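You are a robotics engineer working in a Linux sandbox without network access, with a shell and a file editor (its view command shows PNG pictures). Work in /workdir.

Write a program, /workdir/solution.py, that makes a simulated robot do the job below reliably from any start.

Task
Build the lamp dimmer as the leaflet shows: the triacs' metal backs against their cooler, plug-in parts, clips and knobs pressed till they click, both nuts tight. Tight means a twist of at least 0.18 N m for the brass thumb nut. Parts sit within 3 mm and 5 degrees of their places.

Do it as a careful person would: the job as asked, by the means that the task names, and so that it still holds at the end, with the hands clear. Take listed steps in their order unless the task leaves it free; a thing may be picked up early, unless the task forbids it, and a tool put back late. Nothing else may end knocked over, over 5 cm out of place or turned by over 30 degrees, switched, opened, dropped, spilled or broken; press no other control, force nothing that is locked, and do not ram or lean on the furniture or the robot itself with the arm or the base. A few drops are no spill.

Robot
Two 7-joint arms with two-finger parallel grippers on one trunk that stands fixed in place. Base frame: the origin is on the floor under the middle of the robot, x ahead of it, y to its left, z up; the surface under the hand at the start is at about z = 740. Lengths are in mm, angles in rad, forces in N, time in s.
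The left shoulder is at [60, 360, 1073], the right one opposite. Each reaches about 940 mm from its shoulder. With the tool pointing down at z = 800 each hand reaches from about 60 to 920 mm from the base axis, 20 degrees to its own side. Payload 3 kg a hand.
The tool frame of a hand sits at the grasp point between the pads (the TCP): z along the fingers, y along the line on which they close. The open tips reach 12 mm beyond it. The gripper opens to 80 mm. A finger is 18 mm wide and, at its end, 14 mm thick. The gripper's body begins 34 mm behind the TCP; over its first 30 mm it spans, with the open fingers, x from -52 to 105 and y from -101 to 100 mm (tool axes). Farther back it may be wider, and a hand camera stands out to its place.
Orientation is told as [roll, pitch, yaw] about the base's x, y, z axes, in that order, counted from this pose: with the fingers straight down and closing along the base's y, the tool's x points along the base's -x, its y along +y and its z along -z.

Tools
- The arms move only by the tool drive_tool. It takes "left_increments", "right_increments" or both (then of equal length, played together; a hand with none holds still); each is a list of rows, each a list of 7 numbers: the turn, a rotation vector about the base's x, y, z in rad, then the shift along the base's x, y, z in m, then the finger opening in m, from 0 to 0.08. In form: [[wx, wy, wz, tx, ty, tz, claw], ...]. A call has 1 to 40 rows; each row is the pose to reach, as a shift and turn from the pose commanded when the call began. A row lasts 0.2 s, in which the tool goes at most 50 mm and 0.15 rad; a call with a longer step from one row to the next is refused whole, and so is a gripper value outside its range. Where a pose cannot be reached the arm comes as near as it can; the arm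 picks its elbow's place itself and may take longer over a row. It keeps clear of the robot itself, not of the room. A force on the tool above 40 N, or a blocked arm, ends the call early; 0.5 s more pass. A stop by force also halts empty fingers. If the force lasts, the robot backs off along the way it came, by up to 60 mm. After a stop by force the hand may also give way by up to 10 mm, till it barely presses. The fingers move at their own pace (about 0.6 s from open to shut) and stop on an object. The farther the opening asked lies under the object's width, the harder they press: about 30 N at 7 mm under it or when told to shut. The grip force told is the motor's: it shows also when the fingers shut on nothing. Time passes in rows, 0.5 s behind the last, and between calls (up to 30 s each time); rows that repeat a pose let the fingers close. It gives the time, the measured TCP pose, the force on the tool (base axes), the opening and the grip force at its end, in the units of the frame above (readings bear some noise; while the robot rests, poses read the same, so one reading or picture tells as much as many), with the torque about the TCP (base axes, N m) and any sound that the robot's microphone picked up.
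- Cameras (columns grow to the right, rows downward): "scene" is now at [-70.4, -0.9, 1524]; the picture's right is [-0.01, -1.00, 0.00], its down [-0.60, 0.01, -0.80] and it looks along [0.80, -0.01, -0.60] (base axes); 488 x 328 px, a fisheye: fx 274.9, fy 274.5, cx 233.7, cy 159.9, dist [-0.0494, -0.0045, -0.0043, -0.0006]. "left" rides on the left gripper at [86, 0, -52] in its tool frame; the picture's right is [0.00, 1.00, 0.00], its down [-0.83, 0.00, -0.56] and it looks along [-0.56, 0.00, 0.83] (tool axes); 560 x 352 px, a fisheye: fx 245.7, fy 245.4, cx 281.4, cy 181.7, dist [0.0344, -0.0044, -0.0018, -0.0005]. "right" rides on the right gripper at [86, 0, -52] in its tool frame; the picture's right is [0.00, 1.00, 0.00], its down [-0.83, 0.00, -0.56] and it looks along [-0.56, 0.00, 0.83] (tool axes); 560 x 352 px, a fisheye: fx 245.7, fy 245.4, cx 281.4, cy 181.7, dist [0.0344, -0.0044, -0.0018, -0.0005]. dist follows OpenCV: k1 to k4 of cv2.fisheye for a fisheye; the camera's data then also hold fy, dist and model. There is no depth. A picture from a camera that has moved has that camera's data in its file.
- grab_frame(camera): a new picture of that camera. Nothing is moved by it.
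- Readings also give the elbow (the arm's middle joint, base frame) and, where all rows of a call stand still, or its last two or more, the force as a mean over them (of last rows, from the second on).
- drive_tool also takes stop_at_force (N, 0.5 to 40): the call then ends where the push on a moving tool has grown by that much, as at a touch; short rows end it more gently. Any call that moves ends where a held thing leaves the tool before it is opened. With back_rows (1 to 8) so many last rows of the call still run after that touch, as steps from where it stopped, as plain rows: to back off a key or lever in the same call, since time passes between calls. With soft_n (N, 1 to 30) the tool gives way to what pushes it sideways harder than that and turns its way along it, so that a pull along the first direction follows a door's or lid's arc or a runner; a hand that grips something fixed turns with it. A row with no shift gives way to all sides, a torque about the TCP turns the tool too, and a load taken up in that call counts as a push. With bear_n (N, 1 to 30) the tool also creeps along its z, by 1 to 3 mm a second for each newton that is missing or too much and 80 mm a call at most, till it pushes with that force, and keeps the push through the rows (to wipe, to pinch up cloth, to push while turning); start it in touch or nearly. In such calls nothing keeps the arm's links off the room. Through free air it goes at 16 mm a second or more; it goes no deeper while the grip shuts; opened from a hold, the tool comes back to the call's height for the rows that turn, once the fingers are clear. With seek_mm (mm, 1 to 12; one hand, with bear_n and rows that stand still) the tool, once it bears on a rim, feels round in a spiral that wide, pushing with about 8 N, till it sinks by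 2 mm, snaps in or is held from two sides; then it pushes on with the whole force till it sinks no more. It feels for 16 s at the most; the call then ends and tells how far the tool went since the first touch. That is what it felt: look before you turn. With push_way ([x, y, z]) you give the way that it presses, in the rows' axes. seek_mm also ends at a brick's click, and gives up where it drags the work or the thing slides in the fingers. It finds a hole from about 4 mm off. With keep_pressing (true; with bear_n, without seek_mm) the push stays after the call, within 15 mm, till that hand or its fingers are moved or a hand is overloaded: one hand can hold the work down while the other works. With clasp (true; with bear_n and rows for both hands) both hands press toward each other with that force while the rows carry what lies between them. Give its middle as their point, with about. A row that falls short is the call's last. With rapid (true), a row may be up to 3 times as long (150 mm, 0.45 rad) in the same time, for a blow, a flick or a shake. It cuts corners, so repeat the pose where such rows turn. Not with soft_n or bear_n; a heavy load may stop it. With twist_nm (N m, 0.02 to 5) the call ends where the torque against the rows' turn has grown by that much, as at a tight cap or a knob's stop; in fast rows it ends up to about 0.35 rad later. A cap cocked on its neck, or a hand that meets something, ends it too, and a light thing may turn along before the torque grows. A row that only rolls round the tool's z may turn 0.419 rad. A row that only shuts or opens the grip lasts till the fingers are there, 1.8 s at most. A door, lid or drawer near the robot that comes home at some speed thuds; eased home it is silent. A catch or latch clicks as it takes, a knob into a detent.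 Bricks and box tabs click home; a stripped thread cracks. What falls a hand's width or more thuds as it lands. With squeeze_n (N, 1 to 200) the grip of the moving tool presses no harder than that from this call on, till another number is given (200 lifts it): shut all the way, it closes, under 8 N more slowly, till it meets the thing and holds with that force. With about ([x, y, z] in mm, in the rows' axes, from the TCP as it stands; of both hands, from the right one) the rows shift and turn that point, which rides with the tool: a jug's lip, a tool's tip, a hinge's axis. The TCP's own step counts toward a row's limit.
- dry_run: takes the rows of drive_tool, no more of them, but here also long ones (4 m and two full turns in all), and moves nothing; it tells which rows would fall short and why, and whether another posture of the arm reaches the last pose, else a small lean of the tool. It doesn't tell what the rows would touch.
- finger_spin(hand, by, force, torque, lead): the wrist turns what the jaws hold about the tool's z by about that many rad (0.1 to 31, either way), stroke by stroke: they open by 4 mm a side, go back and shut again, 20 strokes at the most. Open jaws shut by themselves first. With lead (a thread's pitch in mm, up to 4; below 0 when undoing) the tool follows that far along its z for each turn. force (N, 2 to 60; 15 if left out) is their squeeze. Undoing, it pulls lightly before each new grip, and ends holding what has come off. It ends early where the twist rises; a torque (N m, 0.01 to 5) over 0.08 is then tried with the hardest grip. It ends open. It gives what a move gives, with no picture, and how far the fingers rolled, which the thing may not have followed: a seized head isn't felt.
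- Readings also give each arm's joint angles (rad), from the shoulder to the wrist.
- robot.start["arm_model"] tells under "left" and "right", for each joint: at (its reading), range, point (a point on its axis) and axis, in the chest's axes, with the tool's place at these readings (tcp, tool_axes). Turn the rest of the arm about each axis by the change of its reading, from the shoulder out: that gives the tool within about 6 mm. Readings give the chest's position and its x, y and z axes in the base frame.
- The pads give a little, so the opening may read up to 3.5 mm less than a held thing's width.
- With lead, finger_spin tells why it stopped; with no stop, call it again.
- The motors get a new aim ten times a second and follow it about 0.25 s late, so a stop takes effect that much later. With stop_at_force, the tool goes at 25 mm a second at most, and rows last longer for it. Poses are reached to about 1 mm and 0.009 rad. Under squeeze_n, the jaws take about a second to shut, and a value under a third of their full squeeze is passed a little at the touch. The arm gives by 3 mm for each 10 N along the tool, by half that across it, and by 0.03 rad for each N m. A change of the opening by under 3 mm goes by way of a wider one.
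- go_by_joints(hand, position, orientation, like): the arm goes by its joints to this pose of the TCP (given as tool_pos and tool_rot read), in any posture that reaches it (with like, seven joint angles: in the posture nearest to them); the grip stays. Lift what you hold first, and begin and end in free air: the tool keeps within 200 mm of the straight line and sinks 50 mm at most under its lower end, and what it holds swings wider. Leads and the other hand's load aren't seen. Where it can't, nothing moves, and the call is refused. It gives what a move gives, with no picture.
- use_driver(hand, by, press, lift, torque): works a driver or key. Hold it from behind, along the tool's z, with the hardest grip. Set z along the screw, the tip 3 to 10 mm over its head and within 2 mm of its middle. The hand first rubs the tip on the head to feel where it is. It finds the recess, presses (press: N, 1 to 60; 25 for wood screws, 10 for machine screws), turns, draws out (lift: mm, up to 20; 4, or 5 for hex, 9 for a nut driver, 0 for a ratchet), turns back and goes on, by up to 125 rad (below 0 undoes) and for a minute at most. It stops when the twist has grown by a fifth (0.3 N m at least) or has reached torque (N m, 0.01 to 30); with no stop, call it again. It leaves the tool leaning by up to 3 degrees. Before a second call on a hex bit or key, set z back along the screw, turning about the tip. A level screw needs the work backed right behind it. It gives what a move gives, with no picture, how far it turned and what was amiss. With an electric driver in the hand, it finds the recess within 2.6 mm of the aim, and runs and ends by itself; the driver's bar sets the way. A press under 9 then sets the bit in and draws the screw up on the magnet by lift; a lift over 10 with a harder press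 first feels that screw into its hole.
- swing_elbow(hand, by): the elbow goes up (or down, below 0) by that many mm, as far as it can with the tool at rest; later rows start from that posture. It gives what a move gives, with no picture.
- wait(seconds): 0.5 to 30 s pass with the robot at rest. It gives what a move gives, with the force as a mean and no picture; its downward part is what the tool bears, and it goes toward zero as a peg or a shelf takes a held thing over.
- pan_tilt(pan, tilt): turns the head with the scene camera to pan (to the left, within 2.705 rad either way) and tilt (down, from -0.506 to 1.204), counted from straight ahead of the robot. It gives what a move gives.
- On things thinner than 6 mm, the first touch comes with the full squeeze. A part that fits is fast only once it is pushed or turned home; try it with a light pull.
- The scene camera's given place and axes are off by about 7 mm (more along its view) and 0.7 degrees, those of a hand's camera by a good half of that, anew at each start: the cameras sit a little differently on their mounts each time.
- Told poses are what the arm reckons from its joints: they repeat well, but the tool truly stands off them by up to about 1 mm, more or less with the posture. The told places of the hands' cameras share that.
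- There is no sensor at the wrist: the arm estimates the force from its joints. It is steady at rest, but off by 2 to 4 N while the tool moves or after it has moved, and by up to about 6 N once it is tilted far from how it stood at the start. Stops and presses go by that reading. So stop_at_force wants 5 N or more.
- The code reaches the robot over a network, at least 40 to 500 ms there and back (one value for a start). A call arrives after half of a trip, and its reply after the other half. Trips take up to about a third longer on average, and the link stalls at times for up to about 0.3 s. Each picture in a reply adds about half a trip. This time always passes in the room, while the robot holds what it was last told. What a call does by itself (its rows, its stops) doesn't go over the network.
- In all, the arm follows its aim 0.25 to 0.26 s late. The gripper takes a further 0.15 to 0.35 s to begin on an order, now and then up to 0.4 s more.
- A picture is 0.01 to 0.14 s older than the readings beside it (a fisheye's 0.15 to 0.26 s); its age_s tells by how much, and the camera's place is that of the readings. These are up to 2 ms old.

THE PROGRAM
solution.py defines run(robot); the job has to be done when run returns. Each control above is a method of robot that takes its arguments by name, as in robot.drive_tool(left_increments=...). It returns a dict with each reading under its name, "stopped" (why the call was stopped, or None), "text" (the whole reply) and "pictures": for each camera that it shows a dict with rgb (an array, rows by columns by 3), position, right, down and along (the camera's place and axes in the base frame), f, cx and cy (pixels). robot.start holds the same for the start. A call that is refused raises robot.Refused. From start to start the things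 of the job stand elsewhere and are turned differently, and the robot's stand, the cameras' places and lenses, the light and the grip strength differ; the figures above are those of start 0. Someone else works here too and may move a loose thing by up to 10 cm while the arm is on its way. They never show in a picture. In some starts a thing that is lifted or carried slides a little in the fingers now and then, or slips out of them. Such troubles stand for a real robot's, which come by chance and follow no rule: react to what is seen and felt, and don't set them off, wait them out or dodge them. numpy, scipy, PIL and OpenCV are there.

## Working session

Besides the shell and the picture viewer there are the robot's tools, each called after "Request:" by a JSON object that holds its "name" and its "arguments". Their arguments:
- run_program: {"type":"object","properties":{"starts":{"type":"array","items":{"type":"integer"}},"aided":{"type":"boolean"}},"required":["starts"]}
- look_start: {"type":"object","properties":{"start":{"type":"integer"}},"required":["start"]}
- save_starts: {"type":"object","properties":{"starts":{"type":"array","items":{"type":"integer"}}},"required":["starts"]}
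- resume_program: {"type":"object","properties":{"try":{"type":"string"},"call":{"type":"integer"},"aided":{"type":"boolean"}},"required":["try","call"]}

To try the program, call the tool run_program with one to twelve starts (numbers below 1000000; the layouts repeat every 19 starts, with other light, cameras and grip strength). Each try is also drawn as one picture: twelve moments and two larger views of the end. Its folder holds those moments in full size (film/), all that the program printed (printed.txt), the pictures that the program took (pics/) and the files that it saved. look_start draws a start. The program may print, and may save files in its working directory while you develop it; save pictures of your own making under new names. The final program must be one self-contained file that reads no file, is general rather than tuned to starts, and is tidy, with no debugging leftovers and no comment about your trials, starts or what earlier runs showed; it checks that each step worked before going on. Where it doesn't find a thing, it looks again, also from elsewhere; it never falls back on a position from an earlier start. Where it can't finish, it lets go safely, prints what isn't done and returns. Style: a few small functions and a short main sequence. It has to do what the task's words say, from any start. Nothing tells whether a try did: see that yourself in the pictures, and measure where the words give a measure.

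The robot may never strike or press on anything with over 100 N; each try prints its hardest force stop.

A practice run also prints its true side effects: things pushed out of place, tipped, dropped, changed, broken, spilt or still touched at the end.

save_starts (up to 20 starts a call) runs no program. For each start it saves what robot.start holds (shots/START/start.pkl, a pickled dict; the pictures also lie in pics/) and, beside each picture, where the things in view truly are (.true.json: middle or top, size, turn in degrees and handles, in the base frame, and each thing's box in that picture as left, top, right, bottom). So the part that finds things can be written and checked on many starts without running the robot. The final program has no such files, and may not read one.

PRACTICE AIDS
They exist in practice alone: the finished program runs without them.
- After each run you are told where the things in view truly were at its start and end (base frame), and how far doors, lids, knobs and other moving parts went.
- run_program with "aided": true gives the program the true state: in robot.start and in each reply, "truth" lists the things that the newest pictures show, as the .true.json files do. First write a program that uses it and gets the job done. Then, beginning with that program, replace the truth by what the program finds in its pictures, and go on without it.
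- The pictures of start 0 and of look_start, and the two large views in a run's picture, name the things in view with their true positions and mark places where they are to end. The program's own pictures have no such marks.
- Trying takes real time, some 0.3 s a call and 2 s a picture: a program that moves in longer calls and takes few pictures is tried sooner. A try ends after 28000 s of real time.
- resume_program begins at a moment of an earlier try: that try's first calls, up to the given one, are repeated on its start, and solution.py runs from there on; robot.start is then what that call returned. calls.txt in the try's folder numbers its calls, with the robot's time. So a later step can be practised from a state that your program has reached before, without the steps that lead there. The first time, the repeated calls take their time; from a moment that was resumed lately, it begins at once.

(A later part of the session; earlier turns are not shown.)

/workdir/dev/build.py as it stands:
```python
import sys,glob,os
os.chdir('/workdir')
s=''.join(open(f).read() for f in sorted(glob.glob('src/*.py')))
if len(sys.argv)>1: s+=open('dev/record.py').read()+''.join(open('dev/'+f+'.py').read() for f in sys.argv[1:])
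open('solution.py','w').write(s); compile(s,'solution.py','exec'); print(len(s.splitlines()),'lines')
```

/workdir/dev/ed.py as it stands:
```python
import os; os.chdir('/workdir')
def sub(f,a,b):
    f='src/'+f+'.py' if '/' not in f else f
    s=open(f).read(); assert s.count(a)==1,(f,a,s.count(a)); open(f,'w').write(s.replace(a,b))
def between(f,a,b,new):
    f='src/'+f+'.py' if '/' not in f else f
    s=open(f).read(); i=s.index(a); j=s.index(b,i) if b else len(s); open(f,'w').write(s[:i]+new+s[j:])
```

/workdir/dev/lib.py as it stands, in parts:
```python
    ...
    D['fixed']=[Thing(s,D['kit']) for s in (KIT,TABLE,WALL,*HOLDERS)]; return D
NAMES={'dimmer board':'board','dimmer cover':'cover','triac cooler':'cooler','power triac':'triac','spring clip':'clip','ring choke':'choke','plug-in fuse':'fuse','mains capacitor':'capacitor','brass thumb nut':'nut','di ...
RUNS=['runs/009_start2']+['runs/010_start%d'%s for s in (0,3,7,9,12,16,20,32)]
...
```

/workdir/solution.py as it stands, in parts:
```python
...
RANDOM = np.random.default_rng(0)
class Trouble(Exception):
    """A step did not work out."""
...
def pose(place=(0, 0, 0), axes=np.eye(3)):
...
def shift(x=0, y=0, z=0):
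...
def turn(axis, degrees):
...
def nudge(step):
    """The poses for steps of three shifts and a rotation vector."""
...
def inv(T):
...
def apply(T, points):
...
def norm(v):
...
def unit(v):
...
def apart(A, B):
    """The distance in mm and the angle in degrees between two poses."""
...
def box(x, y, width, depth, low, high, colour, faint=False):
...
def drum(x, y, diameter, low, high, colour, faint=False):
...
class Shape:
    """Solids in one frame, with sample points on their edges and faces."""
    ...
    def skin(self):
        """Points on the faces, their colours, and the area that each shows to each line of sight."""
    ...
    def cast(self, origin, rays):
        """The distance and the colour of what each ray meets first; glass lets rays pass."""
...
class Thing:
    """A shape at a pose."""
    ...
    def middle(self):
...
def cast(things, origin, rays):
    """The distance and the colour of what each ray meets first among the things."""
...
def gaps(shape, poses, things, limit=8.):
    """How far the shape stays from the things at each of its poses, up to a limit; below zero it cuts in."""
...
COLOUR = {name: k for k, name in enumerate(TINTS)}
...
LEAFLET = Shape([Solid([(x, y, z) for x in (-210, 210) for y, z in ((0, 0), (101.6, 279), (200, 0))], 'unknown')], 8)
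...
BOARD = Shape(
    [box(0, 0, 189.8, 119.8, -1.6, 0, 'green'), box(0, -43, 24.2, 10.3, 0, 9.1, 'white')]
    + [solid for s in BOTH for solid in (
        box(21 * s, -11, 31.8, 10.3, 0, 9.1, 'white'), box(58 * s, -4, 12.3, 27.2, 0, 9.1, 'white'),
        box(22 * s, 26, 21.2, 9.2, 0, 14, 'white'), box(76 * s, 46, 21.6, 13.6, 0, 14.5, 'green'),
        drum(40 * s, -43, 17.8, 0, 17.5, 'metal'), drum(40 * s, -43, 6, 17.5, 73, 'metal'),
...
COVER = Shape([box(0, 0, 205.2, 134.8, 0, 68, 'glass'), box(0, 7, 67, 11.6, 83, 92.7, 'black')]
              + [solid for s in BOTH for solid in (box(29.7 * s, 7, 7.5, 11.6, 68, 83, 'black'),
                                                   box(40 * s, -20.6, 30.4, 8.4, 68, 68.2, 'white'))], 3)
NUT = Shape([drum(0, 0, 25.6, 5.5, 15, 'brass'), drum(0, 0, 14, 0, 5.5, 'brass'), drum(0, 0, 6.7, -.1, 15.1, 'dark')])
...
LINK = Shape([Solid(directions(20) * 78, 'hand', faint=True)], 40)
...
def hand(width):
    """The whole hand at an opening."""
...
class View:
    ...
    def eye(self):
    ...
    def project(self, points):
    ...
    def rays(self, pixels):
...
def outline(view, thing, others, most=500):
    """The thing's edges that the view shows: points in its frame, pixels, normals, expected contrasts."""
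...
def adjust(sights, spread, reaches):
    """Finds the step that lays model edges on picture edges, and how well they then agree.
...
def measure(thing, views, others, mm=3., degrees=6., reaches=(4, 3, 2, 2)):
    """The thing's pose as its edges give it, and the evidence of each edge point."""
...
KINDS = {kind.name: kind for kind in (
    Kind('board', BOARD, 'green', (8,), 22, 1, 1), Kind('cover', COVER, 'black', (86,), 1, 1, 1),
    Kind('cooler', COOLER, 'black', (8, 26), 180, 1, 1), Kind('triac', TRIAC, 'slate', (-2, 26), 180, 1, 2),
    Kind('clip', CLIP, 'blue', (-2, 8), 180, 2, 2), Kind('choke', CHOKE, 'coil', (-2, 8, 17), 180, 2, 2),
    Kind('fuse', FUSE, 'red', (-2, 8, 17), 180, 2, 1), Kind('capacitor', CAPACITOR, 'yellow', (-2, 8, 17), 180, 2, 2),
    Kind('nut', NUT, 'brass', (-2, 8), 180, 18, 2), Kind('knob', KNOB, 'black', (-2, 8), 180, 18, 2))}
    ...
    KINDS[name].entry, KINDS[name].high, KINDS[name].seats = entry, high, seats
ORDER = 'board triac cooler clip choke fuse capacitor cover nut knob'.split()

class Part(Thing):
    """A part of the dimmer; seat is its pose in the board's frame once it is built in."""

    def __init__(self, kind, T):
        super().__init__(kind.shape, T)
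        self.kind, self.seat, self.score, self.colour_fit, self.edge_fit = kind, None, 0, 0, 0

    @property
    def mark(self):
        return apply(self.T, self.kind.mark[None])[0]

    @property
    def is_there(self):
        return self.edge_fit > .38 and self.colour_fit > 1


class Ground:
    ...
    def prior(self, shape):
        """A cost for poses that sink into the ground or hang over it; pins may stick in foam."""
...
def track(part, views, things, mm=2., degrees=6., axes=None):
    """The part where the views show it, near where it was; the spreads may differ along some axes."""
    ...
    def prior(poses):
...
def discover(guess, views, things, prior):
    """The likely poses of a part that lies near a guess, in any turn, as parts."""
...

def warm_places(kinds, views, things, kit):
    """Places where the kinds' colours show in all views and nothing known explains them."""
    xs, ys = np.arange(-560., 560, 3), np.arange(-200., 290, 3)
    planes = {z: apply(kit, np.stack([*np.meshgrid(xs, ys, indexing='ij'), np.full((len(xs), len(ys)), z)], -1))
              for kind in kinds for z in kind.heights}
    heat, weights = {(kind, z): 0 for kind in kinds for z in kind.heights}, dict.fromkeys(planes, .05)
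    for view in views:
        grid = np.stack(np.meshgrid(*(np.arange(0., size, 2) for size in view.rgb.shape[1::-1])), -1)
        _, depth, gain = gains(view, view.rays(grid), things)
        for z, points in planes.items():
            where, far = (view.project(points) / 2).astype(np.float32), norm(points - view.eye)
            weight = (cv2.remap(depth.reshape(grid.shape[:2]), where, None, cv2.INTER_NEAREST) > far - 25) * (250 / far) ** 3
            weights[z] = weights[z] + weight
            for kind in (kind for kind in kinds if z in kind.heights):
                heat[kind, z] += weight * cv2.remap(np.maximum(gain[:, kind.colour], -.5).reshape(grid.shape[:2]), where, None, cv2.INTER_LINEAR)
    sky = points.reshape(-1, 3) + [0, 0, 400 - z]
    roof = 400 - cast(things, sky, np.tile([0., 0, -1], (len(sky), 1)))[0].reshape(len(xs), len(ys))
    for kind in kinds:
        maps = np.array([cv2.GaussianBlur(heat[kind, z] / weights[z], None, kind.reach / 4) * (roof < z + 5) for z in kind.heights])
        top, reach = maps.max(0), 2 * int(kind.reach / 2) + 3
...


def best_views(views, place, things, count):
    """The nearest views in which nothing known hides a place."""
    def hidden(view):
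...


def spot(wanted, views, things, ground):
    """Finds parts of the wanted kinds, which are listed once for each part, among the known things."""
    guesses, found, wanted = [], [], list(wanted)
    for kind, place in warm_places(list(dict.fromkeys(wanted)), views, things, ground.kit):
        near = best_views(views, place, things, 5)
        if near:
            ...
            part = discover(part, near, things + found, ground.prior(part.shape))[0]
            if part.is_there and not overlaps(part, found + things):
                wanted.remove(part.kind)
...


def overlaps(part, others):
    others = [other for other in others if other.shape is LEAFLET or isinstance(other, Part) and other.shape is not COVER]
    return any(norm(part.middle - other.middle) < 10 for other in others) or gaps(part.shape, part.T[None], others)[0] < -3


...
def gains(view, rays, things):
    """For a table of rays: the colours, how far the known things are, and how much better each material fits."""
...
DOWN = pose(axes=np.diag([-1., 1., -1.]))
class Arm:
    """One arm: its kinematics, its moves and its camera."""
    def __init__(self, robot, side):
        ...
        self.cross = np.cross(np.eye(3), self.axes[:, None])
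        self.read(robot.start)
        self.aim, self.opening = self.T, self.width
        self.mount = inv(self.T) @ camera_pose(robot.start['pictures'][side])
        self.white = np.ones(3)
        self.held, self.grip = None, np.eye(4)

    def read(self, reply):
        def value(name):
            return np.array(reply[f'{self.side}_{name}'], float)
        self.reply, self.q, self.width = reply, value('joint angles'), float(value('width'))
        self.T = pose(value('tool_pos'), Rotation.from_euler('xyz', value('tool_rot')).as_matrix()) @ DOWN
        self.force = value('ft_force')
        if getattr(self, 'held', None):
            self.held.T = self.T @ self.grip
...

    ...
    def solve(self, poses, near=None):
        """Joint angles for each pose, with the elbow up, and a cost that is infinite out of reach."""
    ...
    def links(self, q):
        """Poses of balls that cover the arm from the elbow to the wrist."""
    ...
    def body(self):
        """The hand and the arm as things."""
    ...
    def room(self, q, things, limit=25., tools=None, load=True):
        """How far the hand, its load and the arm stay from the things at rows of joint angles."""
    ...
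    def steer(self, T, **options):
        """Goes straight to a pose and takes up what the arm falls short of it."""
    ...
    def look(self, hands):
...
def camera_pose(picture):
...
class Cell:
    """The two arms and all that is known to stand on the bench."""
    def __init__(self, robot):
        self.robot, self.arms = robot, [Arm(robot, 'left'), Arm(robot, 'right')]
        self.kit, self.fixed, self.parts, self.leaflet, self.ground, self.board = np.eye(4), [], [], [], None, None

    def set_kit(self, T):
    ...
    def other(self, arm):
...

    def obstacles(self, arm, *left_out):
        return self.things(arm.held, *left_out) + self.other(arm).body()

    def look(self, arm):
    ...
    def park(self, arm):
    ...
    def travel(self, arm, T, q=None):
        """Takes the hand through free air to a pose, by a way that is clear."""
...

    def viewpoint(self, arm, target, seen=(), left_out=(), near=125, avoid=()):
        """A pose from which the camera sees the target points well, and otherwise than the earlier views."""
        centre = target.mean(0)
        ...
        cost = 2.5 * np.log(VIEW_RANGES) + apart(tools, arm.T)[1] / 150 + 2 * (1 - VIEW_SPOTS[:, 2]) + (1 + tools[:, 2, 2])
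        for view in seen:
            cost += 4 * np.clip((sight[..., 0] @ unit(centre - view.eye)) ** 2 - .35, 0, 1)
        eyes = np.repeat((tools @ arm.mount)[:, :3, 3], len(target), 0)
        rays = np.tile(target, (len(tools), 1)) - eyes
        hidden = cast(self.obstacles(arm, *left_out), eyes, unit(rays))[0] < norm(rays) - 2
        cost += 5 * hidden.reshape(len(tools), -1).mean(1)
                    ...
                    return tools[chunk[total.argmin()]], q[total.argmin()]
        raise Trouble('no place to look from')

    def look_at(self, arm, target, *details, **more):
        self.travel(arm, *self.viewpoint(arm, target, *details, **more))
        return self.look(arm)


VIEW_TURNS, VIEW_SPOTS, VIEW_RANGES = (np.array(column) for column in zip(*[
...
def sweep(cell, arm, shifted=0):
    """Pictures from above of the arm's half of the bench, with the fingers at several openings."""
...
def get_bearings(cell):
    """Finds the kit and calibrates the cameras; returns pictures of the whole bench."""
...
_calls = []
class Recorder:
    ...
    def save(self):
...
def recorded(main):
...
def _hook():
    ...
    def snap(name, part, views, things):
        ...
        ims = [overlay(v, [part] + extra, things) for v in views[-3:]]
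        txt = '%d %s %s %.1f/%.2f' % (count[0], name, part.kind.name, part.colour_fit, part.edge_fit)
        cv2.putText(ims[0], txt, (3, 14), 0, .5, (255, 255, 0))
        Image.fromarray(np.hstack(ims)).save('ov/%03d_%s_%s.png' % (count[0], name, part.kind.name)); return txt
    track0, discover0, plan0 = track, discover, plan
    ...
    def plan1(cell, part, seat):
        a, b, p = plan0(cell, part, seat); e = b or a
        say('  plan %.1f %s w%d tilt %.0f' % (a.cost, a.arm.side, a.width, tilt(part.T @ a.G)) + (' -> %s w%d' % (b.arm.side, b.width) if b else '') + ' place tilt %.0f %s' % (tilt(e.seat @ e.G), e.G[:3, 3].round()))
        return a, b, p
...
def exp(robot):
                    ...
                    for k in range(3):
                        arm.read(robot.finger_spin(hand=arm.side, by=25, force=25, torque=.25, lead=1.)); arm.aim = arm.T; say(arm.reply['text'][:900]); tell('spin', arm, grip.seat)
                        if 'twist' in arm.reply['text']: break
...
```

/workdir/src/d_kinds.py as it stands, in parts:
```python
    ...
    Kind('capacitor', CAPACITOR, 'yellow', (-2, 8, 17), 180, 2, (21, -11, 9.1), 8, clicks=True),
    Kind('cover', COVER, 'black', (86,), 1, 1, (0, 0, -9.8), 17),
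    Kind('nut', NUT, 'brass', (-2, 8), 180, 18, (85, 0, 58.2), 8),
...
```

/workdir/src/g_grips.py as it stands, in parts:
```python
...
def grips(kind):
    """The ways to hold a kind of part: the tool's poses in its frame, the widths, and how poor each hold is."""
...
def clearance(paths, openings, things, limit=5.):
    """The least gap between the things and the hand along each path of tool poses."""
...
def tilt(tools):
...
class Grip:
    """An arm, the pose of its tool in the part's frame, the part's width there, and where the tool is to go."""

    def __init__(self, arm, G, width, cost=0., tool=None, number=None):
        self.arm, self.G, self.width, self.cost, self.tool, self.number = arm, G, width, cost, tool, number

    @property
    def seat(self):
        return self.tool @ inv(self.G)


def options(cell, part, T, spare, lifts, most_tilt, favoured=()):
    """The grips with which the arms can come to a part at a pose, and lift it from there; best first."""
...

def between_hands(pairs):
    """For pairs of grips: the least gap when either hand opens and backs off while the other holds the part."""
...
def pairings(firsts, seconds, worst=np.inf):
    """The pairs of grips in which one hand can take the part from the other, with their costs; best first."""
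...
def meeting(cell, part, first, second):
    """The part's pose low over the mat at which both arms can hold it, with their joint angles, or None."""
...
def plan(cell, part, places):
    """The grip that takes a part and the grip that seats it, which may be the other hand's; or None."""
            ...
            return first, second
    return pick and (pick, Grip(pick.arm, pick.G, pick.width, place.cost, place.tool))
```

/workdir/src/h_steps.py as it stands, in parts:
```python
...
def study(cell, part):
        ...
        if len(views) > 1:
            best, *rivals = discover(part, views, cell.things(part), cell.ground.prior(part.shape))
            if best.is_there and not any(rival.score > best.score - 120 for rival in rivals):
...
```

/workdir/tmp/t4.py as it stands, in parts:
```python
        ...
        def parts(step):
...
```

```bash
cd /workdir && python3 - <<'E'
exec(open('dev/ed.py').read())
sub('d_kinds',"(0, 0, -9.8), 17)","(0, 0, -9.8), 83)")
sub('d_kinds','''    """A part of the dimmer; seat is its pose in the board's frame once it is built in."""''','''    """A part of the dimmer, with how well the pictures agreed with its pose."""''')
sub('d_kinds',"self.kind, self.seat, self.score, self.colour_fit, self.edge_fit = kind, None, 0, 0, 0","self.kind, self.built_in, self.score, self.colour_fit, self.edge_fit = kind, False, 0, 0, 0")
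sub('d_kinds',"return self.edge_fit > .38 and self.colour_fit > 1","return self.edge_fit > .25 and self.colour_fit > .5 and self.edge_fit + self.colour_fit / 8 > .52")
between('d_kinds','def warm_places(','def best_views(','''def warm_places(kinds, views, things, kit, levels):
    """Places where the kinds' colours show in all views and nothing known explains them."""
    xs, ys = np.arange(-560., 560, 3), np.arange(-200., 290, 3)
    planes = {z: apply(kit, np.stack([*np.meshgrid(xs, ys, indexing='ij'), np.full((len(xs), len(ys)), z)], -1))
              for kind in kinds for z in kind.heights + levels}
    heat, weights = {(kind, z): 0 for kind in kinds for z in kind.heights + levels}, dict.fromkeys(planes, .05)
    for view in views:
        grid = np.stack(np.meshgrid(*(np.arange(0., size, 2) for size in view.rgb.shape[1::-1])), -1)
        _, depth, gain = gains(view, view.rays(grid), things)
        for z, points in planes.items():
            where, far = (view.project(points) / 2).astype(np.float32), norm(points - view.eye)
            weight = (cv2.remap(depth.reshape(grid.shape[:2]), where, None, cv2.INTER_NEAREST) > far - 25) * (250 / far) ** 3
            weights[z] = weights[z] + weight
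            for kind in (kind for kind in kinds if (kind, z) in heat):
                heat[kind, z] += weight * cv2.remap(np.maximum(gain[:, kind.colour], -.5).reshape(grid.shape[:2]), where, None, cv2.INTER_LINEAR)
    sky = points.reshape(-1, 3) + [0, 0, 400 - z]
    roof = 400 - cast(things, sky, np.tile([0., 0, -1], (len(sky), 1)))[0].reshape(len(xs), len(ys))
    for kind in kinds:
        heights = kind.heights + levels
        maps = np.array([cv2.GaussianBlur(heat[kind, z] / weights[z], None, kind.reach / 4) * (roof < z + 5) * (z in kind.heights or roof > 11)
                         for z in heights])
        top, reach = maps.max(0), 2 * int(kind.reach / 2) + 3
        peaks = np.argwhere((top == cv2.dilate(top, np.ones((reach, reach)))) & (top > .1))
        for i, j in sorted(peaks, key=lambda peak: -top[tuple(peak)])[:2 * len(kind.seats) + 8]:
            yield kind, planes[heights[maps[:, i, j].argmax()]][i, j]


''')
sub('d_kinds','''def spot(wanted, views, things, ground):
    """Finds parts of the wanted kinds, which are listed once for each part, among the known things."""''','''def spot(wanted, views, things, ground, levels=(), ruled_out=()):
    """Finds parts of the wanted kinds, which are listed once for each part; on the kit also at more levels."""''')
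sub('d_kinds',"things, ground.kit):","things, ground.kit, levels):")
sub('d_kinds',"if part.is_there and not overlaps(part, found + things):","if part.is_there and not overlaps(part, found + things + [old for old in ruled_out if old.kind is part.kind]):")
sub('d_kinds','''def overlaps(part, others):
    others = [other for other in others if other.shape is LEAFLET or isinstance(other, Part) and other.shape is not COVER]
''','''def overlaps(part, others):
    others = [other for other in others if other.shape is LEAFLET or isinstance(other, Part) and other.shape is not COVER]
''')
# arm
sub('e_arm',"        self.force = value('ft_force')\n","        self.force, self.squeeze = value('ft_force'), float(value('grip_force'))\n")
sub('e_arm','''        self.read(robot.start)
        self.aim, self.opening = self.T, self.width
        self.mount = inv(self.T) @ camera_pose(robot.start['pictures'][side])
        self.white = np.ones(3)
        self.held, self.grip = None, np.eye(4)
''','''        self.held, self.grip = None, np.eye(4)
        self.read(robot.start)
        self.aim, self.opening = self.T, self.width
        self.mount, self.white = inv(self.T) @ camera_pose(robot.start['pictures'][side]), np.ones(3)
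''')
sub('e_arm',"if getattr(self, 'held', None):","if self.held:")
# cell
sub('f_cell','''        self.kit, self.fixed, self.parts, self.leaflet, self.ground, self.board = np.eye(4), [], [], [], None, None
''','''        self.kit, self.fixed, self.parts, self.leaflet, self.ground = np.eye(4), [], [], [], None

    @property
    def built(self):
        return [part for part in self.parts if part.built_in]

    @property
    def loose(self):
        return [part for part in self.parts if not part.built_in]
''')
sub('f_cell',"def viewpoint(self, arm, target, seen=(), left_out=(), near=125, avoid=()):","def viewpoint(self, arm, target, near, seen=(), along=(0, 0, 0), avoid=()):")
sub('f_cell','''and otherwise than the earlier views."""''','''unlike the views seen, and along a line."""''')
sub('f_cell',"        for view in seen:\n","        cost -= 4 * np.abs(sight[..., 0] @ along)\n        for view in seen:\n")
sub('f_cell',"cast(self.obstacles(arm, *left_out), eyes, unit(rays))[0] < norm(rays) - 2","cast(self.obstacles(arm), eyes, unit(rays))[0] < norm(rays) - 2")
sub('f_cell','''    def obstacles(self, arm, *left_out):
        return self.things(arm.held, *left_out) + self.other(arm).body()''','''    def obstacles(self, arm):
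        return self.things(arm.held) + self.other(arm).body()''')
sub('f_cell','''    def look_at(self, arm, target, *details, **more):
        self.travel(arm, *self.viewpoint(arm, target, *details, **more))
        return self.look(arm)

''','')
sub('f_cell',"        raise Trouble('no place to look from')\n\n","        raise Trouble('no place to look from')\n\n")
# grips
sub('g_grips','''    def __init__(self, arm, G, width, cost=0., tool=None, number=None):
        self.arm, self.G, self.width, self.cost, self.tool, self.number = arm, G, width, cost, tool, number
''','''    def __init__(self, arm, G, width, cost=0., tool=None, number=None, opening=None):
        self.arm, self.G, self.width, self.cost, self.tool, self.number = arm, G, width, cost, tool, number
        self.opening = opening or width + 8
''')
between('g_grips','def options(','def between_hands(','''def options(cell, part, T, lifts, most_tilt, favoured=()):
    """The grips with which the arms can come to a part at a pose, and lift it from there; best first."""
    G, width, cost = grips(part.kind)
    number, things = np.tile(np.arange(len(G)), part.kind.folds), cell.things(part)
    G, width = (part.kind.same[:, None] @ G).reshape(-1, 4, 4), width[number]
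    tools = T @ G
    cost = np.where(tilt(tools) <= most_tilt, cost[number] + (tilt(tools) / 40) ** 2 + .3 * RANDOM.random(len(G)), np.inf)
    cost[apply(tools, hand(20).corners)[..., 2].min(1) < cell.kit[2, 3] - 7.5] = np.inf
    rows = np.argsort(cost - 3 * np.isin(number, favoured))[:min(np.isfinite(cost).sum(), 1400)]
    paths = np.concatenate([tools[rows, None] @ [shift(z=-back) for back in (0, 12, 30, 60)],
                            [shift(z=up) for up in lifts] @ tools[rows, None]], 1)
    gap = clearance(paths, width[rows] + 4, things, 6)
    rows, paths, gap = rows[gap > 1], paths[gap > 1], gap[gap > 1]
    roomy = clearance(paths, width[rows] + 9, things, 2) >= np.minimum(gap, 2)
    cost[rows] += 4 / gap - .6 * roomy
    found = []
    for arm in cell.arms if len(rows) else []:
        q, strain = arm.solve(tools[rows])
        strain += arm.solve(shift(z=max(lifts)) @ tools[rows], q)[1] + arm.solve(tools[rows] @ shift(z=-60), q)[1]
        strain[gaps(LINK, arm.links(q), things, 12).reshape(len(q), -1).min(1) < 12] = np.inf
        found += [Grip(arm, G[k], width[k], cost[k] + more / 6, tools[k], number[k], width[k] + 4 + 5 * wide)
                  for k, more, wide in zip(rows, strain, roomy) if np.isfinite(more)]
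    return sorted(found, key=lambda grip: grip.cost)


def pick_options(cell, part, favoured=()):
    return options(cell, part, part.T, (30, 70), 55, favoured)


def seat_options(cell, part, seat):
    """All grips from which an arm can seat the part, each with the tool's best pose at the seat."""
    found = options(cell, part, seat, (10, 22, part.kind.entry + 35), 2 if part.shape is NUT else 45)
    best = {(grip.arm, grip.number): grip for grip in found[::-1]}
    return [grip.changed(G=same @ grip.G) for grip in best.values() for same in part.kind.same]


''')
sub('g_grips','''    @property
    def seat(self):''','''    def changed(self, **values):
        return Grip(**{**vars(self), **values})

    @property
    def seat(self):''')
sub('g_grips',"return pick and (pick, Grip(pick.arm, pick.G, pick.width, place.cost, place.tool))","return pick and (pick, place.changed(G=pick.G))")
open('src/g_grips.py','a').write('''

# ---------------------------------------------------------------- choosing free places

@functools.lru_cache(maxsize=None)
def hand_room(radius):
    return Shape([drum(0, 0, 2 * radius, 3, 45, 'hand', faint=True), drum(0, 0, min(5 * radius, 210), 45, 150, 'hand', faint=True)], 50)


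def lowest(part, T):
    return apply(T, part.shape.corners)[..., 2].min(-1)


def freedom(cell, part, poses):
    """A mark for how much room a hand would have round the part at each pose."""
    feet = np.array([shift(*(T @ shift(*part.shape.middle))[:2, 3], lowest(part, T)) for T in poses])
    rings = sum(gaps(hand_room(round(part.shape.radius) + more), feet, cell.things(part), 1) > 0 for more in (0, 5, 10, 16, 22))
    return rings + gaps(part.shape, poses, [other for other in cell.loose if other is not part], 60) / 30


def free_place(cell, arm):
    """The tool's pose at which the held part, leaning as it does now, hangs just over a free place of the mat."""
    part, things = arm.held, cell.obstacles(arm)
    spots = apply(cell.kit, np.array([(x, y, 0.) for x in range(-340, 341, 20) for y in range(-115, 116, 23)]))
    poses = np.array([shift(*spot) @ turn('z', RANDOM.uniform(-1, 1) * (25 if part.kind.large else 100)) @ shift(*-part.middle) @ part.T
                      for spot in spots])
    poses[:, 2, 3] += cell.kit[2, 3] - lowest(part, poses)
    cost = norm(spots - part.middle) / 200 + norm(spots - arm.pivots[0]) / 200 - freedom(cell, part, poses)
    poses = shift(z=18 if part.kind.large else 8) @ poses
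    q, strain = arm.solve(poses @ inv(arm.grip))
    cost = np.where(arm.room(q, things, 3) >= 2, cost + strain / 2, np.inf)
    if np.isinf(cost.min()):
        raise Trouble(f'no place to put the {part.kind.name} down')
    return poses[cost.argmin()] @ inv(arm.grip)


def touches(cell, part, top, ways=(np.eye(4),), least_gap=1.):
    """The arms and poses with which shut fingertips can press on a point of a part and go on along ways; best first."""
    tools = np.array([shift(*top) @ turn('z', yaw) @ turn('y', lean) @ DOWN @ shift(z=-12.1) for yaw in range(0, 360, 15) for lean in (0, -12, 12, -25, 25)])
    paths = np.concatenate([np.array(ways) @ tools[:, None], [shift(z=up) for up in (15, 50)] @ tools[:, None]], 1)
    gap, found = clearance(paths, np.zeros(len(tools)), cell.things(part)), []
    overhang = -gaps(Shape([box(0, 0, 4, 24, 12, 13, 'pad')]), tools @ shift(z=2), [part], 3)
    for arm in cell.arms:
        q, strain = arm.solve(tools)
        strain += arm.solve(ways[-1] @ tools, q)[1] + arm.solve(shift(z=50) @ tools, q)[1]
        cost = strain / 6 + tilt(tools) / 12 + 3 / np.maximum(gap, .5)
        found += [(cost[k], arm, tools[k]) for k in np.flatnonzero(np.isfinite(cost) & (gap > least_gap))]
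    return [touch[1:] for touch in sorted(found, key=lambda touch: touch[0])]


def top_of(part):
    """The point of a part's upper side that lies over its coloured body."""
    above = part.mark + [0, 0, 100]
    return above - [0, 0, min(cast([part], above, np.array([[0., 0, -1]]))[0][0], 100)]


def way_out(cell, part):
    """An arm, the pose of its tool and a shift with which the fingertips drag a part to where it has more room; or None."""
    steps = np.array([shift(far * np.cos(way), far * np.sin(way)) for way in np.radians(range(0, 360, 20)) for far in (15, 28, 45, 70)])
    shares = np.linspace(0, 1, 9)[:, None, None]
    paths = np.eye(4) + (steps[:, None] - np.eye(4)) * shares
    gap = gaps(part.shape, (shift(z=3) @ paths @ part.T).reshape(-1, 4, 4), cell.things(part), 1).reshape(len(steps), -1)
    on_table = apply(inv(cell.kit) @ steps, part.middle[None])[:, 0, 1] > -180
    gain = freedom(cell, part, steps @ part.T) - freedom(cell, part, part.T[None]) - norm(steps[:, :3, 3]) / 60 + RANDOM.random(len(steps))
    for k in np.argsort(-gain)[:40]:
        if on_table[k] and gap[k].min() > min(gap[k, 0], 0) - .5:
            for arm, tool in touches(cell, part, top_of(part), paths[k, ::2], -.5):
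                return arm, tool, steps[k]
''')
sub('g_grips',"    overhang = -gaps(Shape([box(0, 0, 4, 24, 12, 13, 'pad')]), tools @ shift(z=2), [part], 3)\n","")
open('src/h_steps.py','w').write('''

# ---------------------------------------------------------------- finding a part

def survey(cell, views, ruled_out=()):
    """Finds the loose parts anew, the large ones first."""
    cell.parts = cell.built
    levels = (28, 38) * bool(cell.parts) + (85,) * any(part.shape is COVER for part in cell.parts)
    for large in True, False:
        wanted = [kind for kind in KINDS.values() if (kind.shape.radius > 40) == large
                  for _ in kind.seats[sum(part.kind is kind for part in cell.parts):]]
        if wanted:
            cell.parts += spot(wanted, views, cell.things(), cell.ground, levels, ruled_out)


def study(cell, part):
    """Looks at a part from several sides till its pose is certain; returns the views, or None if it is not there."""
    arm = cell.arms[int(apply(inv(cell.kit), part.middle[None])[0, 0] > 0)]
    cell.park(cell.other(arm))
    views, target = [], apply(part.T, part.shape.skin[0][::12])
    while len(views) < 5:
        cell.travel(arm, *cell.viewpoint(arm, target, 110 + part.shape.radius / 2, views))
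        views.append(cell.look(arm))
        if len(views) > 1:
            best, *rivals = discover(part, views, cell.things(part), cell.ground.prior(part.shape))
            rivals = [rival for rival in rivals if rival.score > best.score - 120]
            if best.is_there and not rivals or not best.is_there and len(views) > 2:
                break
            if best.is_there:
                points, colours, _ = part.shape.skin
                telling = np.isin(colours, (COLOUR['pin'], COLOUR['metal']))
                part.T, target = best.T, np.vstack([apply(each.T, points[telling | ~telling.any()][::6]) for each in [best] + rivals])
    if best.is_there:
        part.T = best.T
        return views


def find(cell, kind, seat):
    """A loose part of a kind and close views of it; the whole bench is searched again where none is found."""
    ruled_out = []
    for shifted in 25, -25, 50, None:
        for part in sorted((part for part in cell.loose if part.kind is kind), key=lambda part: apart(part.T, seat)[0]):
            views = study(cell, part)
            if views:
                return part, views
            cell.parts.remove(part)
            ruled_out.append(part)
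        if shifted:
            survey(cell, [view for arm in cell.arms for view in sweep(cell, arm, shifted)], ruled_out)
    raise Trouble(f'no {kind.name} is to be seen')


# ---------------------------------------------------------------- taking and leaving a part

def grasp(cell, part, grip, views=()):
    """From a pose behind the grip, closes in on the part under the camera's eye and takes hold."""
    arm = grip.arm
    for back in 25, 0:
        views = [*views, cell.look(arm)]
        seen = track(part, views[-1:], cell.things(part))
        if not seen.is_there or norm(seen.middle - part.middle) > 5:
            raise Trouble(f'the {part.kind.name} is not where it was')
        part.T = measure(part, views, cell.things(part), 1, 1.5)[0]
        if arm.move(part.T @ grip.G @ shift(z=-back), stop_at_force=10, rest=1)['stopped']:
            raise Trouble(f'the hand met something on its way to the {part.kind.name}')
    arm.steer(part.T @ grip.G)
    arm.move(opening=0, squeeze_n=30)
    if not -4 < arm.width - grip.width < 2.5:
        raise Trouble(f'the fingers did not close on the {part.kind.name} as planned')
    arm.held, arm.grip = part, inv(grip.G)


def pick(cell, part, grip, views):
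    arm = grip.arm
    cell.park(cell.other(arm))
    arm.move(opening=grip.opening)
    cell.travel(arm, grip.tool @ shift(z=-60))
    grasp(cell, part, grip, [view for view in views if view.arm is arm])
    carry(arm, shift(z=25) @ arm.aim, shift(z=75) @ arm.aim, pace=15)


def carry(arm, *poses, **options):
    if arm.move(*poses, **options)['stopped']:
        raise Trouble(f'the {arm.held.kind.name} was not carried on: {arm.reply["stopped"]}')


def in_hand(cell, arm, views):
    """Measures how the part sits in the fingers."""
    part = arm.held
    seen = track(part, views, cell.things(part), (1, .6, 1), (1.5, 2.5, 1.5), arm.T)
    if not seen.is_there:
        raise Trouble(f'the {part.kind.name} does not sit in the fingers as it did')
    part.T, arm.grip = seen.T, inv(arm.T) @ seen.T


def release(arm, opening, back=60):
    """Lets go and draws the hand back."""
    arm.held = None
    arm.move(opening=opening)
    arm.move(arm.aim @ shift(z=-20), arm.aim @ shift(z=-back), pace=20)


def hand_over(cell, part, first, second, places):
    """Passes the part to the other hand; returns that hand's grip."""
    giver, taker = first.arm, second.arm
    T, q_first, q_second = meeting(cell, part, first, second)
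    taker.move(opening=second.width + 8)
    cell.travel(giver, T @ first.G, q_first)
    waiting = T @ second.G @ shift(z=-65)
    cell.travel(taker, waiting, taker.solve(waiting[None], q_second)[0][0])
    in_hand(cell, giver, [cell.look(giver), cell.look(taker)])
    near = [place.changed(cost=place.cost + apart(place.G, second.G)[1] / 10) for place in places
            if place.arm is taker and place.width == second.width and apart(place.G, second.G)[1] < 35]
    choices = pairings([first.changed(G=inv(giver.grip))], near)
    if not choices:
        raise Trouble(f'the {part.kind.name} cannot be handed over as it sits')
    second = choices[0][2]
    taker.move(part.T @ second.G @ shift(z=-50), rest=1)
    grasp(cell, part, second)
    release(giver, first.width + 8, 70)
    cell.park(giver)
    return second


def push(arm, depth, force):
    """Pushes straight down by up to a depth, or till a force is reached; tells whether something clicked."""
    reply = arm.move(shift(z=-depth) @ arm.aim, stop_at_force=force, pace=3, rest=2)
    return 'snap' in reply.get('heard', '')


def put_down(cell, arm):
    """Leaves the held part at a free place."""
    cell.park(cell.other(arm))
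    tool = free_place(cell, arm)
    cell.travel(arm, shift(z=50) @ tool)
    if not arm.move(shift(z=5) @ tool, stop_at_force=7)['stopped']:
        push(arm, 33, 6)
    release(arm, arm.width + 8)


def reach_for(cell, arm, tool):
    """Sets the shut fingertips down on something."""
    cell.park(cell.other(arm))
    arm.move(opening=0, squeeze_n=10)
    cell.travel(arm, shift(z=50) @ tool)
    arm.move(shift(z=12) @ tool, stop_at_force=10)


def drag(cell, part, arm, tool, step):
    """Slides a part along the ground under the fingertips."""
    reach_for(cell, arm, tool)
    push(arm, 16, 5)
    arm.move(step @ arm.aim, bear_n=7, push_way=[0, 0, -1], pace=5)
    arm.move(shift(z=50) @ arm.aim)
    part.T = step @ part.T


def make_room(cell, part, views):
    """Gets a part out of a tight spot: lifts it elsewhere, or drags it out, or moves its nearest neighbour away."""
    picks = pick_options(cell, part)
    way = None if picks and picks[0].cost < 6 or part.kind.large else way_out(cell, part)
    if way:
        return drag(cell, part, *way)
    if not picks:
        part = min((other for other in cell.loose if other is not part), key=lambda other: gaps(part.shape, part.T[None], [other], 150)[0], default=None)
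        views = part and study(cell, part)
        picks = views and pick_options(cell, part)
    if not picks:
        raise Trouble('there is no way to get at the part')
    pick(cell, part, picks[0], views)
    put_down(cell, picks[0].arm)


# ---------------------------------------------------------------- seating a part

def registered(cell, arm):
    """A new view whose camera pose is corrected on the board, or on the kit while the board is not in."""
    view, mark = cell.look(arm), (cell.built + cell.fixed)[0]
    others = cell.things(mark) + view.hands
    step, _ = adjust(lambda step: [(view, view.T @ nudge(step), mark, others)], [1] * 3 + [.005] * 3, (5, 3, 2, 2))
    view.T = view.T @ nudge(step)
    return view


def bring(cell, arm, seat):
    """Carries the part to just over its seat, and sets the other hand's camera beside it."""
    part, watcher, entry = arm.held, cell.other(arm), arm.held.kind.entry
    cell.travel(arm, shift(z=entry + 35) @ seat @ inv(arm.grip))
    in_hand(cell, arm, [cell.look(arm)])
    carry(arm, shift(z=entry + 8) @ seat @ inv(arm.grip), stop_at_force=10)
    points = part.shape.skin[0][::4]
    x, _, z = apply(arm.grip, points).T
    way = [Thing(thing.shape, shift(z=up) @ thing.T) for thing in arm.body() + [part] for up in (-entry - 8, -entry / 2, 45 - entry)]
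    watcher.move(opening=80)
    cell.travel(watcher, *cell.viewpoint(watcher, apply(part.T, points[(np.abs(x) > 9) | (z > 12)][::2]),
                                         110 + part.shape.radius / 2, along=arm.T[:3, 1], avoid=way))


def line_up(cell, arm, goal):
    """Brings the held part exactly to a pose, watched by both cameras."""
    for _ in range(3):
        in_hand(cell, arm, [registered(cell, each) for each in cell.arms])
        mm, degrees = apart(arm.held.T, goal)
        arm.steer(goal @ inv(arm.grip))
        if mm < 1.2 and degrees < 2:
            break


def insert(cell, arm, seat):
    """Lowers the held part into its seat, feeling for the way in where it catches; tells whether it clicked."""
    part, kind = arm.held, arm.held.kind

    def left():
        return part.T[2, 3] - seat[2, 3]

    for _ in range(3):
        line_up(cell, arm, shift(z=kind.entry + 5) @ seat)
        clicked = push(arm, left() + 2, 7)
        if kind.clicks and not clicked:
            clicked = push(arm, left() + 4, 15)
        if not clicked and left() > (kind.entry + 1 if part.shape is NUT else 2.5):
            clicked = 'snap' in arm.move(bear_n=12, seek_mm=3, push_way=[0, 0, -1], rest=4).get('heard', '')
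            clicked = clicked or push(arm, left() + 2, 7)
        if kind.clicks and not clicked and left() < kind.entry - 2:
            return push(arm, left() + 8, 28)
        if clicked or left() < (kind.entry + 1 if part.shape is NUT else 2.5):
            return clicked
        carry(arm, shift(z=kind.entry + 5 - left()) @ arm.aim, pace=8)
    raise Trouble(f'the {kind.name} does not go in')


def misfit(part, seat):
    """How far a part lies beside and over its seat, and how far it leans."""
    off = part.middle - apply(seat, part.shape.middle[None])[0]
    return norm(off[:2]), off[2], np.degrees(np.arccos(min(part.T[:3, 2] @ seat[:3, 2], 1)))


def press_home(cell, part, seat):
    """Presses on the part with the shut fingertips; it has to click, or to lie as low as it can."""
    top = top_of(Part(part.kind, seat))
    for arm, tool in touches(cell, part, top)[:1]:
        reach_for(cell, arm, tool)
        clicked = push(arm, 16, 15) or push(arm, 12, 28)
        left = arm.T[2, 3] - tool[2, 3]
        arm.move(shift(z=50) @ arm.aim)
        if abs(left) < (3.5 if clicked else 2):
            return
    raise Trouble(f'the {part.kind.name} cannot be pressed home')


def tighten(cell, arm):
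    """Runs the nut down its stud and tightens it."""
    cell.park(cell.other(arm))
    arm.held = None
    for _ in range(4):
        reply = arm.read(cell.robot.finger_spin(hand=arm.side, by=25, force=20, torque=.3, lead=1))
        arm.aim, arm.opening = arm.T, arm.width
        if 'twist' in reply['text']:
            return
    raise Trouble('the nut does not get tight')


def seat_part(cell, part, views, seat):
    """Takes a part, turns it upright if need be and puts it into its seat; tells whether it is done."""
    places = seat_options(cell, part, seat)
    first, grip = plan(cell, part, places) or (None, None)
    if not first:
        make_room(cell, part, views)
        return False
    pick(cell, part, first, views)
    if grip.arm is not first.arm:
        grip = hand_over(cell, part, first, grip, places)
    arm, seat = grip.arm, grip.seat
    bring(cell, arm, seat)
    clicked = insert(cell, arm, seat)
    if part.shape is NUT:
        tighten(cell, arm)
        part.T = seat
    release(arm, grip.opening)
    seen = track(part, [registered(cell, each) for each in cell.arms], cell.things(part))
    beside, over, lean = misfit(seen, seat)
    if not seen.is_there or beside > 3 or lean > 10:
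        raise Trouble(f'the {part.kind.name} did not stay in its seat')
    if part.kind.clicks and (not clicked or over > 2.5):
        press_home(cell, part, seat)
    elif over > 2.5:
        raise Trouble(f'the {part.kind.name} is not all the way down')
    part.T, part.built_in = seen.T if part.shape is BOARD else seat, True
    return True


# ---------------------------------------------------------------- the job

def clear_hands(cell):
    """Gets both hands empty and out of the way."""
    for arm in sorted(cell.arms, key=lambda arm: arm.held is not None):
        arm.move()
        if arm.held and (arm.width < 2 or arm.squeeze < 5):
            cell.parts.remove(arm.held)
            arm.held = None
        if arm.held and not cell.other(arm).held:
            carry(arm, shift(z=max(cell.kit[2, 3] + 100 - lowest(arm.held, arm.held.T), 0)) @ arm.aim, pace=15)
            put_down(cell, arm)
        elif arm.room(arm.q[None], cell.obstacles(arm))[0] < 20:
            release(arm, arm.width + 6 * (arm.squeeze > 5))
        cell.park(arm)


def build_in(cell, kind, place):
    """Seats one part of a kind at a place of the board, starting again after each mishap."""
    seat = (cell.built[0].T if cell.built else cell.kit @ shift(z=21.6)) @ place
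    for _ in range(10):
        try:
            clear_hands(cell) if any(arm.held for arm in cell.arms) else None
            if seat_part(cell, *find(cell, kind, seat), seat):
                return
        except Trouble as trouble:
            print(f'Trying again: {trouble}')
            clear_hands(cell)
    raise Trouble(f'a {kind.name} could not be built in')


def run(robot):
    cell = Cell(robot)
    try:
        survey(cell, get_bearings(cell))
        for kind in KINDS.values():
            for place in kind.seats:
                build_in(cell, kind, place)
        clear_hands(cell)
    except Trouble as trouble:
        print(f'Not done: {trouble}')
''')
E
cat > dev/hooks.py <<'E'


_log = open('log.txt', 'w')
def say(*a):
    print('[%d]' % len(_calls), *a, file=_log, flush=True)
def _truth(part):
    names = dict(board='dimmer board', cover='dimmer cover', cooler='triac cooler', triac='power triac', clip='spring clip', choke='ring choke', fuse='plug-in fuse', capacitor='mains capacitor', nut='brass thumb nut', knob='dimmer knob')
    r = _calls[-1][2] if _calls and not isinstance(_calls[-1][2], str) else {}
    c = [t for t in r.get('truth') or [] if t['name'] == names[part.kind.name]]
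    if not c: return ''
    t = min(c, key=lambda t: norm(part.middle - t['centre']))
    return ' true %s tilt %d/%d' % ((np.array(t['centre']) - part.middle).round(1).tolist(), t['tilt'], round(np.degrees(np.arccos(np.clip(part.T[2, 2], -1, 1)))))
def _hook():
    import sys, os, pickle
    g = globals(); count = [0]
    def overlay(view, things, others, size=240):
        p = things[0]; c = view.project(p.middle); r = float(min(170, p.shape.radius * 1.7 * 245 / norm(view.eye - p.middle)))
        k = size / 2 / r; M = np.array([[k, 0, size / 2 - k * c[0]], [0, k, size / 2 - k * c[1]]])
        im = (255 * np.clip(cv2.warpAffine(view.rgb, M, (size, size), flags=cv2.INTER_CUBIC) * .7, 0, 1) ** .7).astype(np.uint8)
        for t, col in zip(things, [(255, 0, 255), (0, 255, 255), (255, 255, 0)]):
            for q in outline(view, t, [o for o in list(things) + list(others) if o is not t] + view.hands, 300)[1]:
                cv2.circle(im, tuple(np.round((M @ np.r_[q, 1]) * 16).astype(int)), 7, col, -1, cv2.LINE_AA, 4)
        return im
    def snap(name, part, views, things):
        from PIL import Image
        os.makedirs('ov', exist_ok=True); count[0] += 1
        extra = [t for t in things if t.shape is BOARD and norm(t.middle - part.middle) < 130]
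        ims = [overlay(v, [part] + extra, things) for v in views[-3:]]
        txt = '%d %s %s %.1f/%.2f' % (count[0], name, part.kind.name[:5], part.colour_fit, part.edge_fit)
        cv2.putText(ims[0], txt, (3, 14), 0, .45, (255, 255, 0))
        Image.fromarray(np.hstack(ims)).save('ov/%03d_%s_%s.png' % (count[0], name, part.kind.name)); return txt
    def wrap(name):
        def deco(f):
            old = g[name]
            g[name] = lambda *a, **k: f(old, sys._getframe(1).f_code.co_name, *a, **k)
        return deco
    @wrap('track')
    def _(old, caller, part, views, things, *a, **k):
        r = old(part, views, things, *a, **k)
        say('   %s moved %.1f mm %.1f deg%s' % (snap(caller, r, views, things), norm(r.middle - part.middle), apart(r.T, part.T)[1], _truth(r))); return r
    @wrap('discover')
    def _(old, caller, guess, views, things, prior):
        r = old(guess, views, things, prior)
        if caller != 'spot': say('   %s %s%s' % (snap('study', r[0], views, things), [round(p.score) for p in r], _truth(r[0])))
        return r
    @wrap('plan')
    def _(old, caller, cell, part, places):
        o = old(cell, part, places)
        if not o: say('  NO PLAN'); return o
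        a, b = o
        say('  plan %.1f+%.1f %s w%d/%d tilt %.0f %s' % (a.cost, b.cost, a.arm.side, a.width, a.opening, tilt(a.tool), a.G[:3, 3].round()) + (' -> %s w%d' % (b.arm.side, b.width) if b.arm is not a.arm else '') + ' place tilt %.0f %s' % (tilt(b.tool), b.G[:3, 3].round()))
        return o
    @wrap('survey')
    def _(old, caller, cell, *a):
        old(cell, *a); say('SURVEY', ' '.join('%s(%d,%d)' % (p.kind.name[:4], *apply(inv(cell.kit), p.middle[None])[0, :2]) for p in cell.loose))
    @wrap('build_in')
    def _(old, caller, cell, kind, place):
        say(kind.name.upper(), place[:3, 3]); g['_seat'] = (cell.built[0].T if cell.built else cell.kit @ shift(z=21.6)) @ place
        pickle.dump(dict(call=len(_calls), kit=cell.kit, leaflet=cell.leaflet[0].T, parts=[(p.kind.name, p.T, p.built_in) for p in cell.parts],
                         arms=[(a.mount, a.white, a.q, a.T, a.aim, a.width, a.opening) for a in cell.arms]), open('state_%02d.pkl' % len(cell.built), 'wb'))
        return old(cell, kind, place)
    @wrap('push')
    def _(old, caller, arm, depth, force):
        z = arm.T[2, 3]; r = old(arm, depth, force)
        say('    push %d N went %.1f of %.1f' % (force, z - arm.T[2, 3], depth), 'off %s' % (arm.held.T - _seat)[:3, 3].round(1) if arm.held else '', 'F', arm.force.round(), 'w', arm.width, 'stop' if arm.reply['stopped'] else '', arm.reply.get('heard', '')); return r
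    @wrap('misfit')
    def _(old, caller, part, seat):
        r = old(part, seat); say('  misfit', np.round(r, 1)); return r
    @wrap('grasp')
    def _(old, caller, cell, part, grip, *a):
        try: old(cell, part, grip, *a)
        finally: say('  grasp w %.1f of %d F %s g %.0f' % (grip.arm.width, grip.width, grip.arm.force.round(), grip.arm.squeeze))
    for name in 'drag put_down press_home tighten clear_hands hand_over'.split():
        @wrap(name)
        def _(old, caller, *a, name=name):
            say('  --', name); return old(*a)
    move0 = Arm.move
    def move(self, *a, **k):
        r = move0(self, *a, **k)
        if 'bear_n' in k: say('    bear', k, 'off %s' % (self.held.T - _seat)[:3, 3].round(1) if self.held else '', self.force.round(), r['text'].split('head pan')[1].splitlines()[1:])
        return r
    Arm.move = move
    read0 = Arm.read
    def read(self, reply):
        r = read0(self, reply)
        if _calls and _calls[-1][0] == 'finger_spin': say('    spin', (self.T - _seat)[:3, 3].round(1), self.width, r['text'].split('head pan')[1].splitlines()[1:])
        elif r.get('heard') and 'snap' not in r['heard']: say('    HEARD', r['heard'])
        return r
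    Arm.read = read
    def init(self, *a):
        Exception.__init__(self, *a); say('TROUBLE', *a)
    Trouble.__init__ = init
_hook()
run = recorded(run)
E
python3 dev/build.py hooks; python3 -m pyflakes solution.py 2>/dev/null | head
```

```text
1835 lines
```

```bash
cd /workdir && python3 - <<'E'
exec(open('dev/ed.py').read())
sub('h_steps',"            clear_hands(cell) if any(arm.held for arm in cell.arms) else None\n","")
E
python3 dev/build.py hooks
```

```text
1834 lines
```

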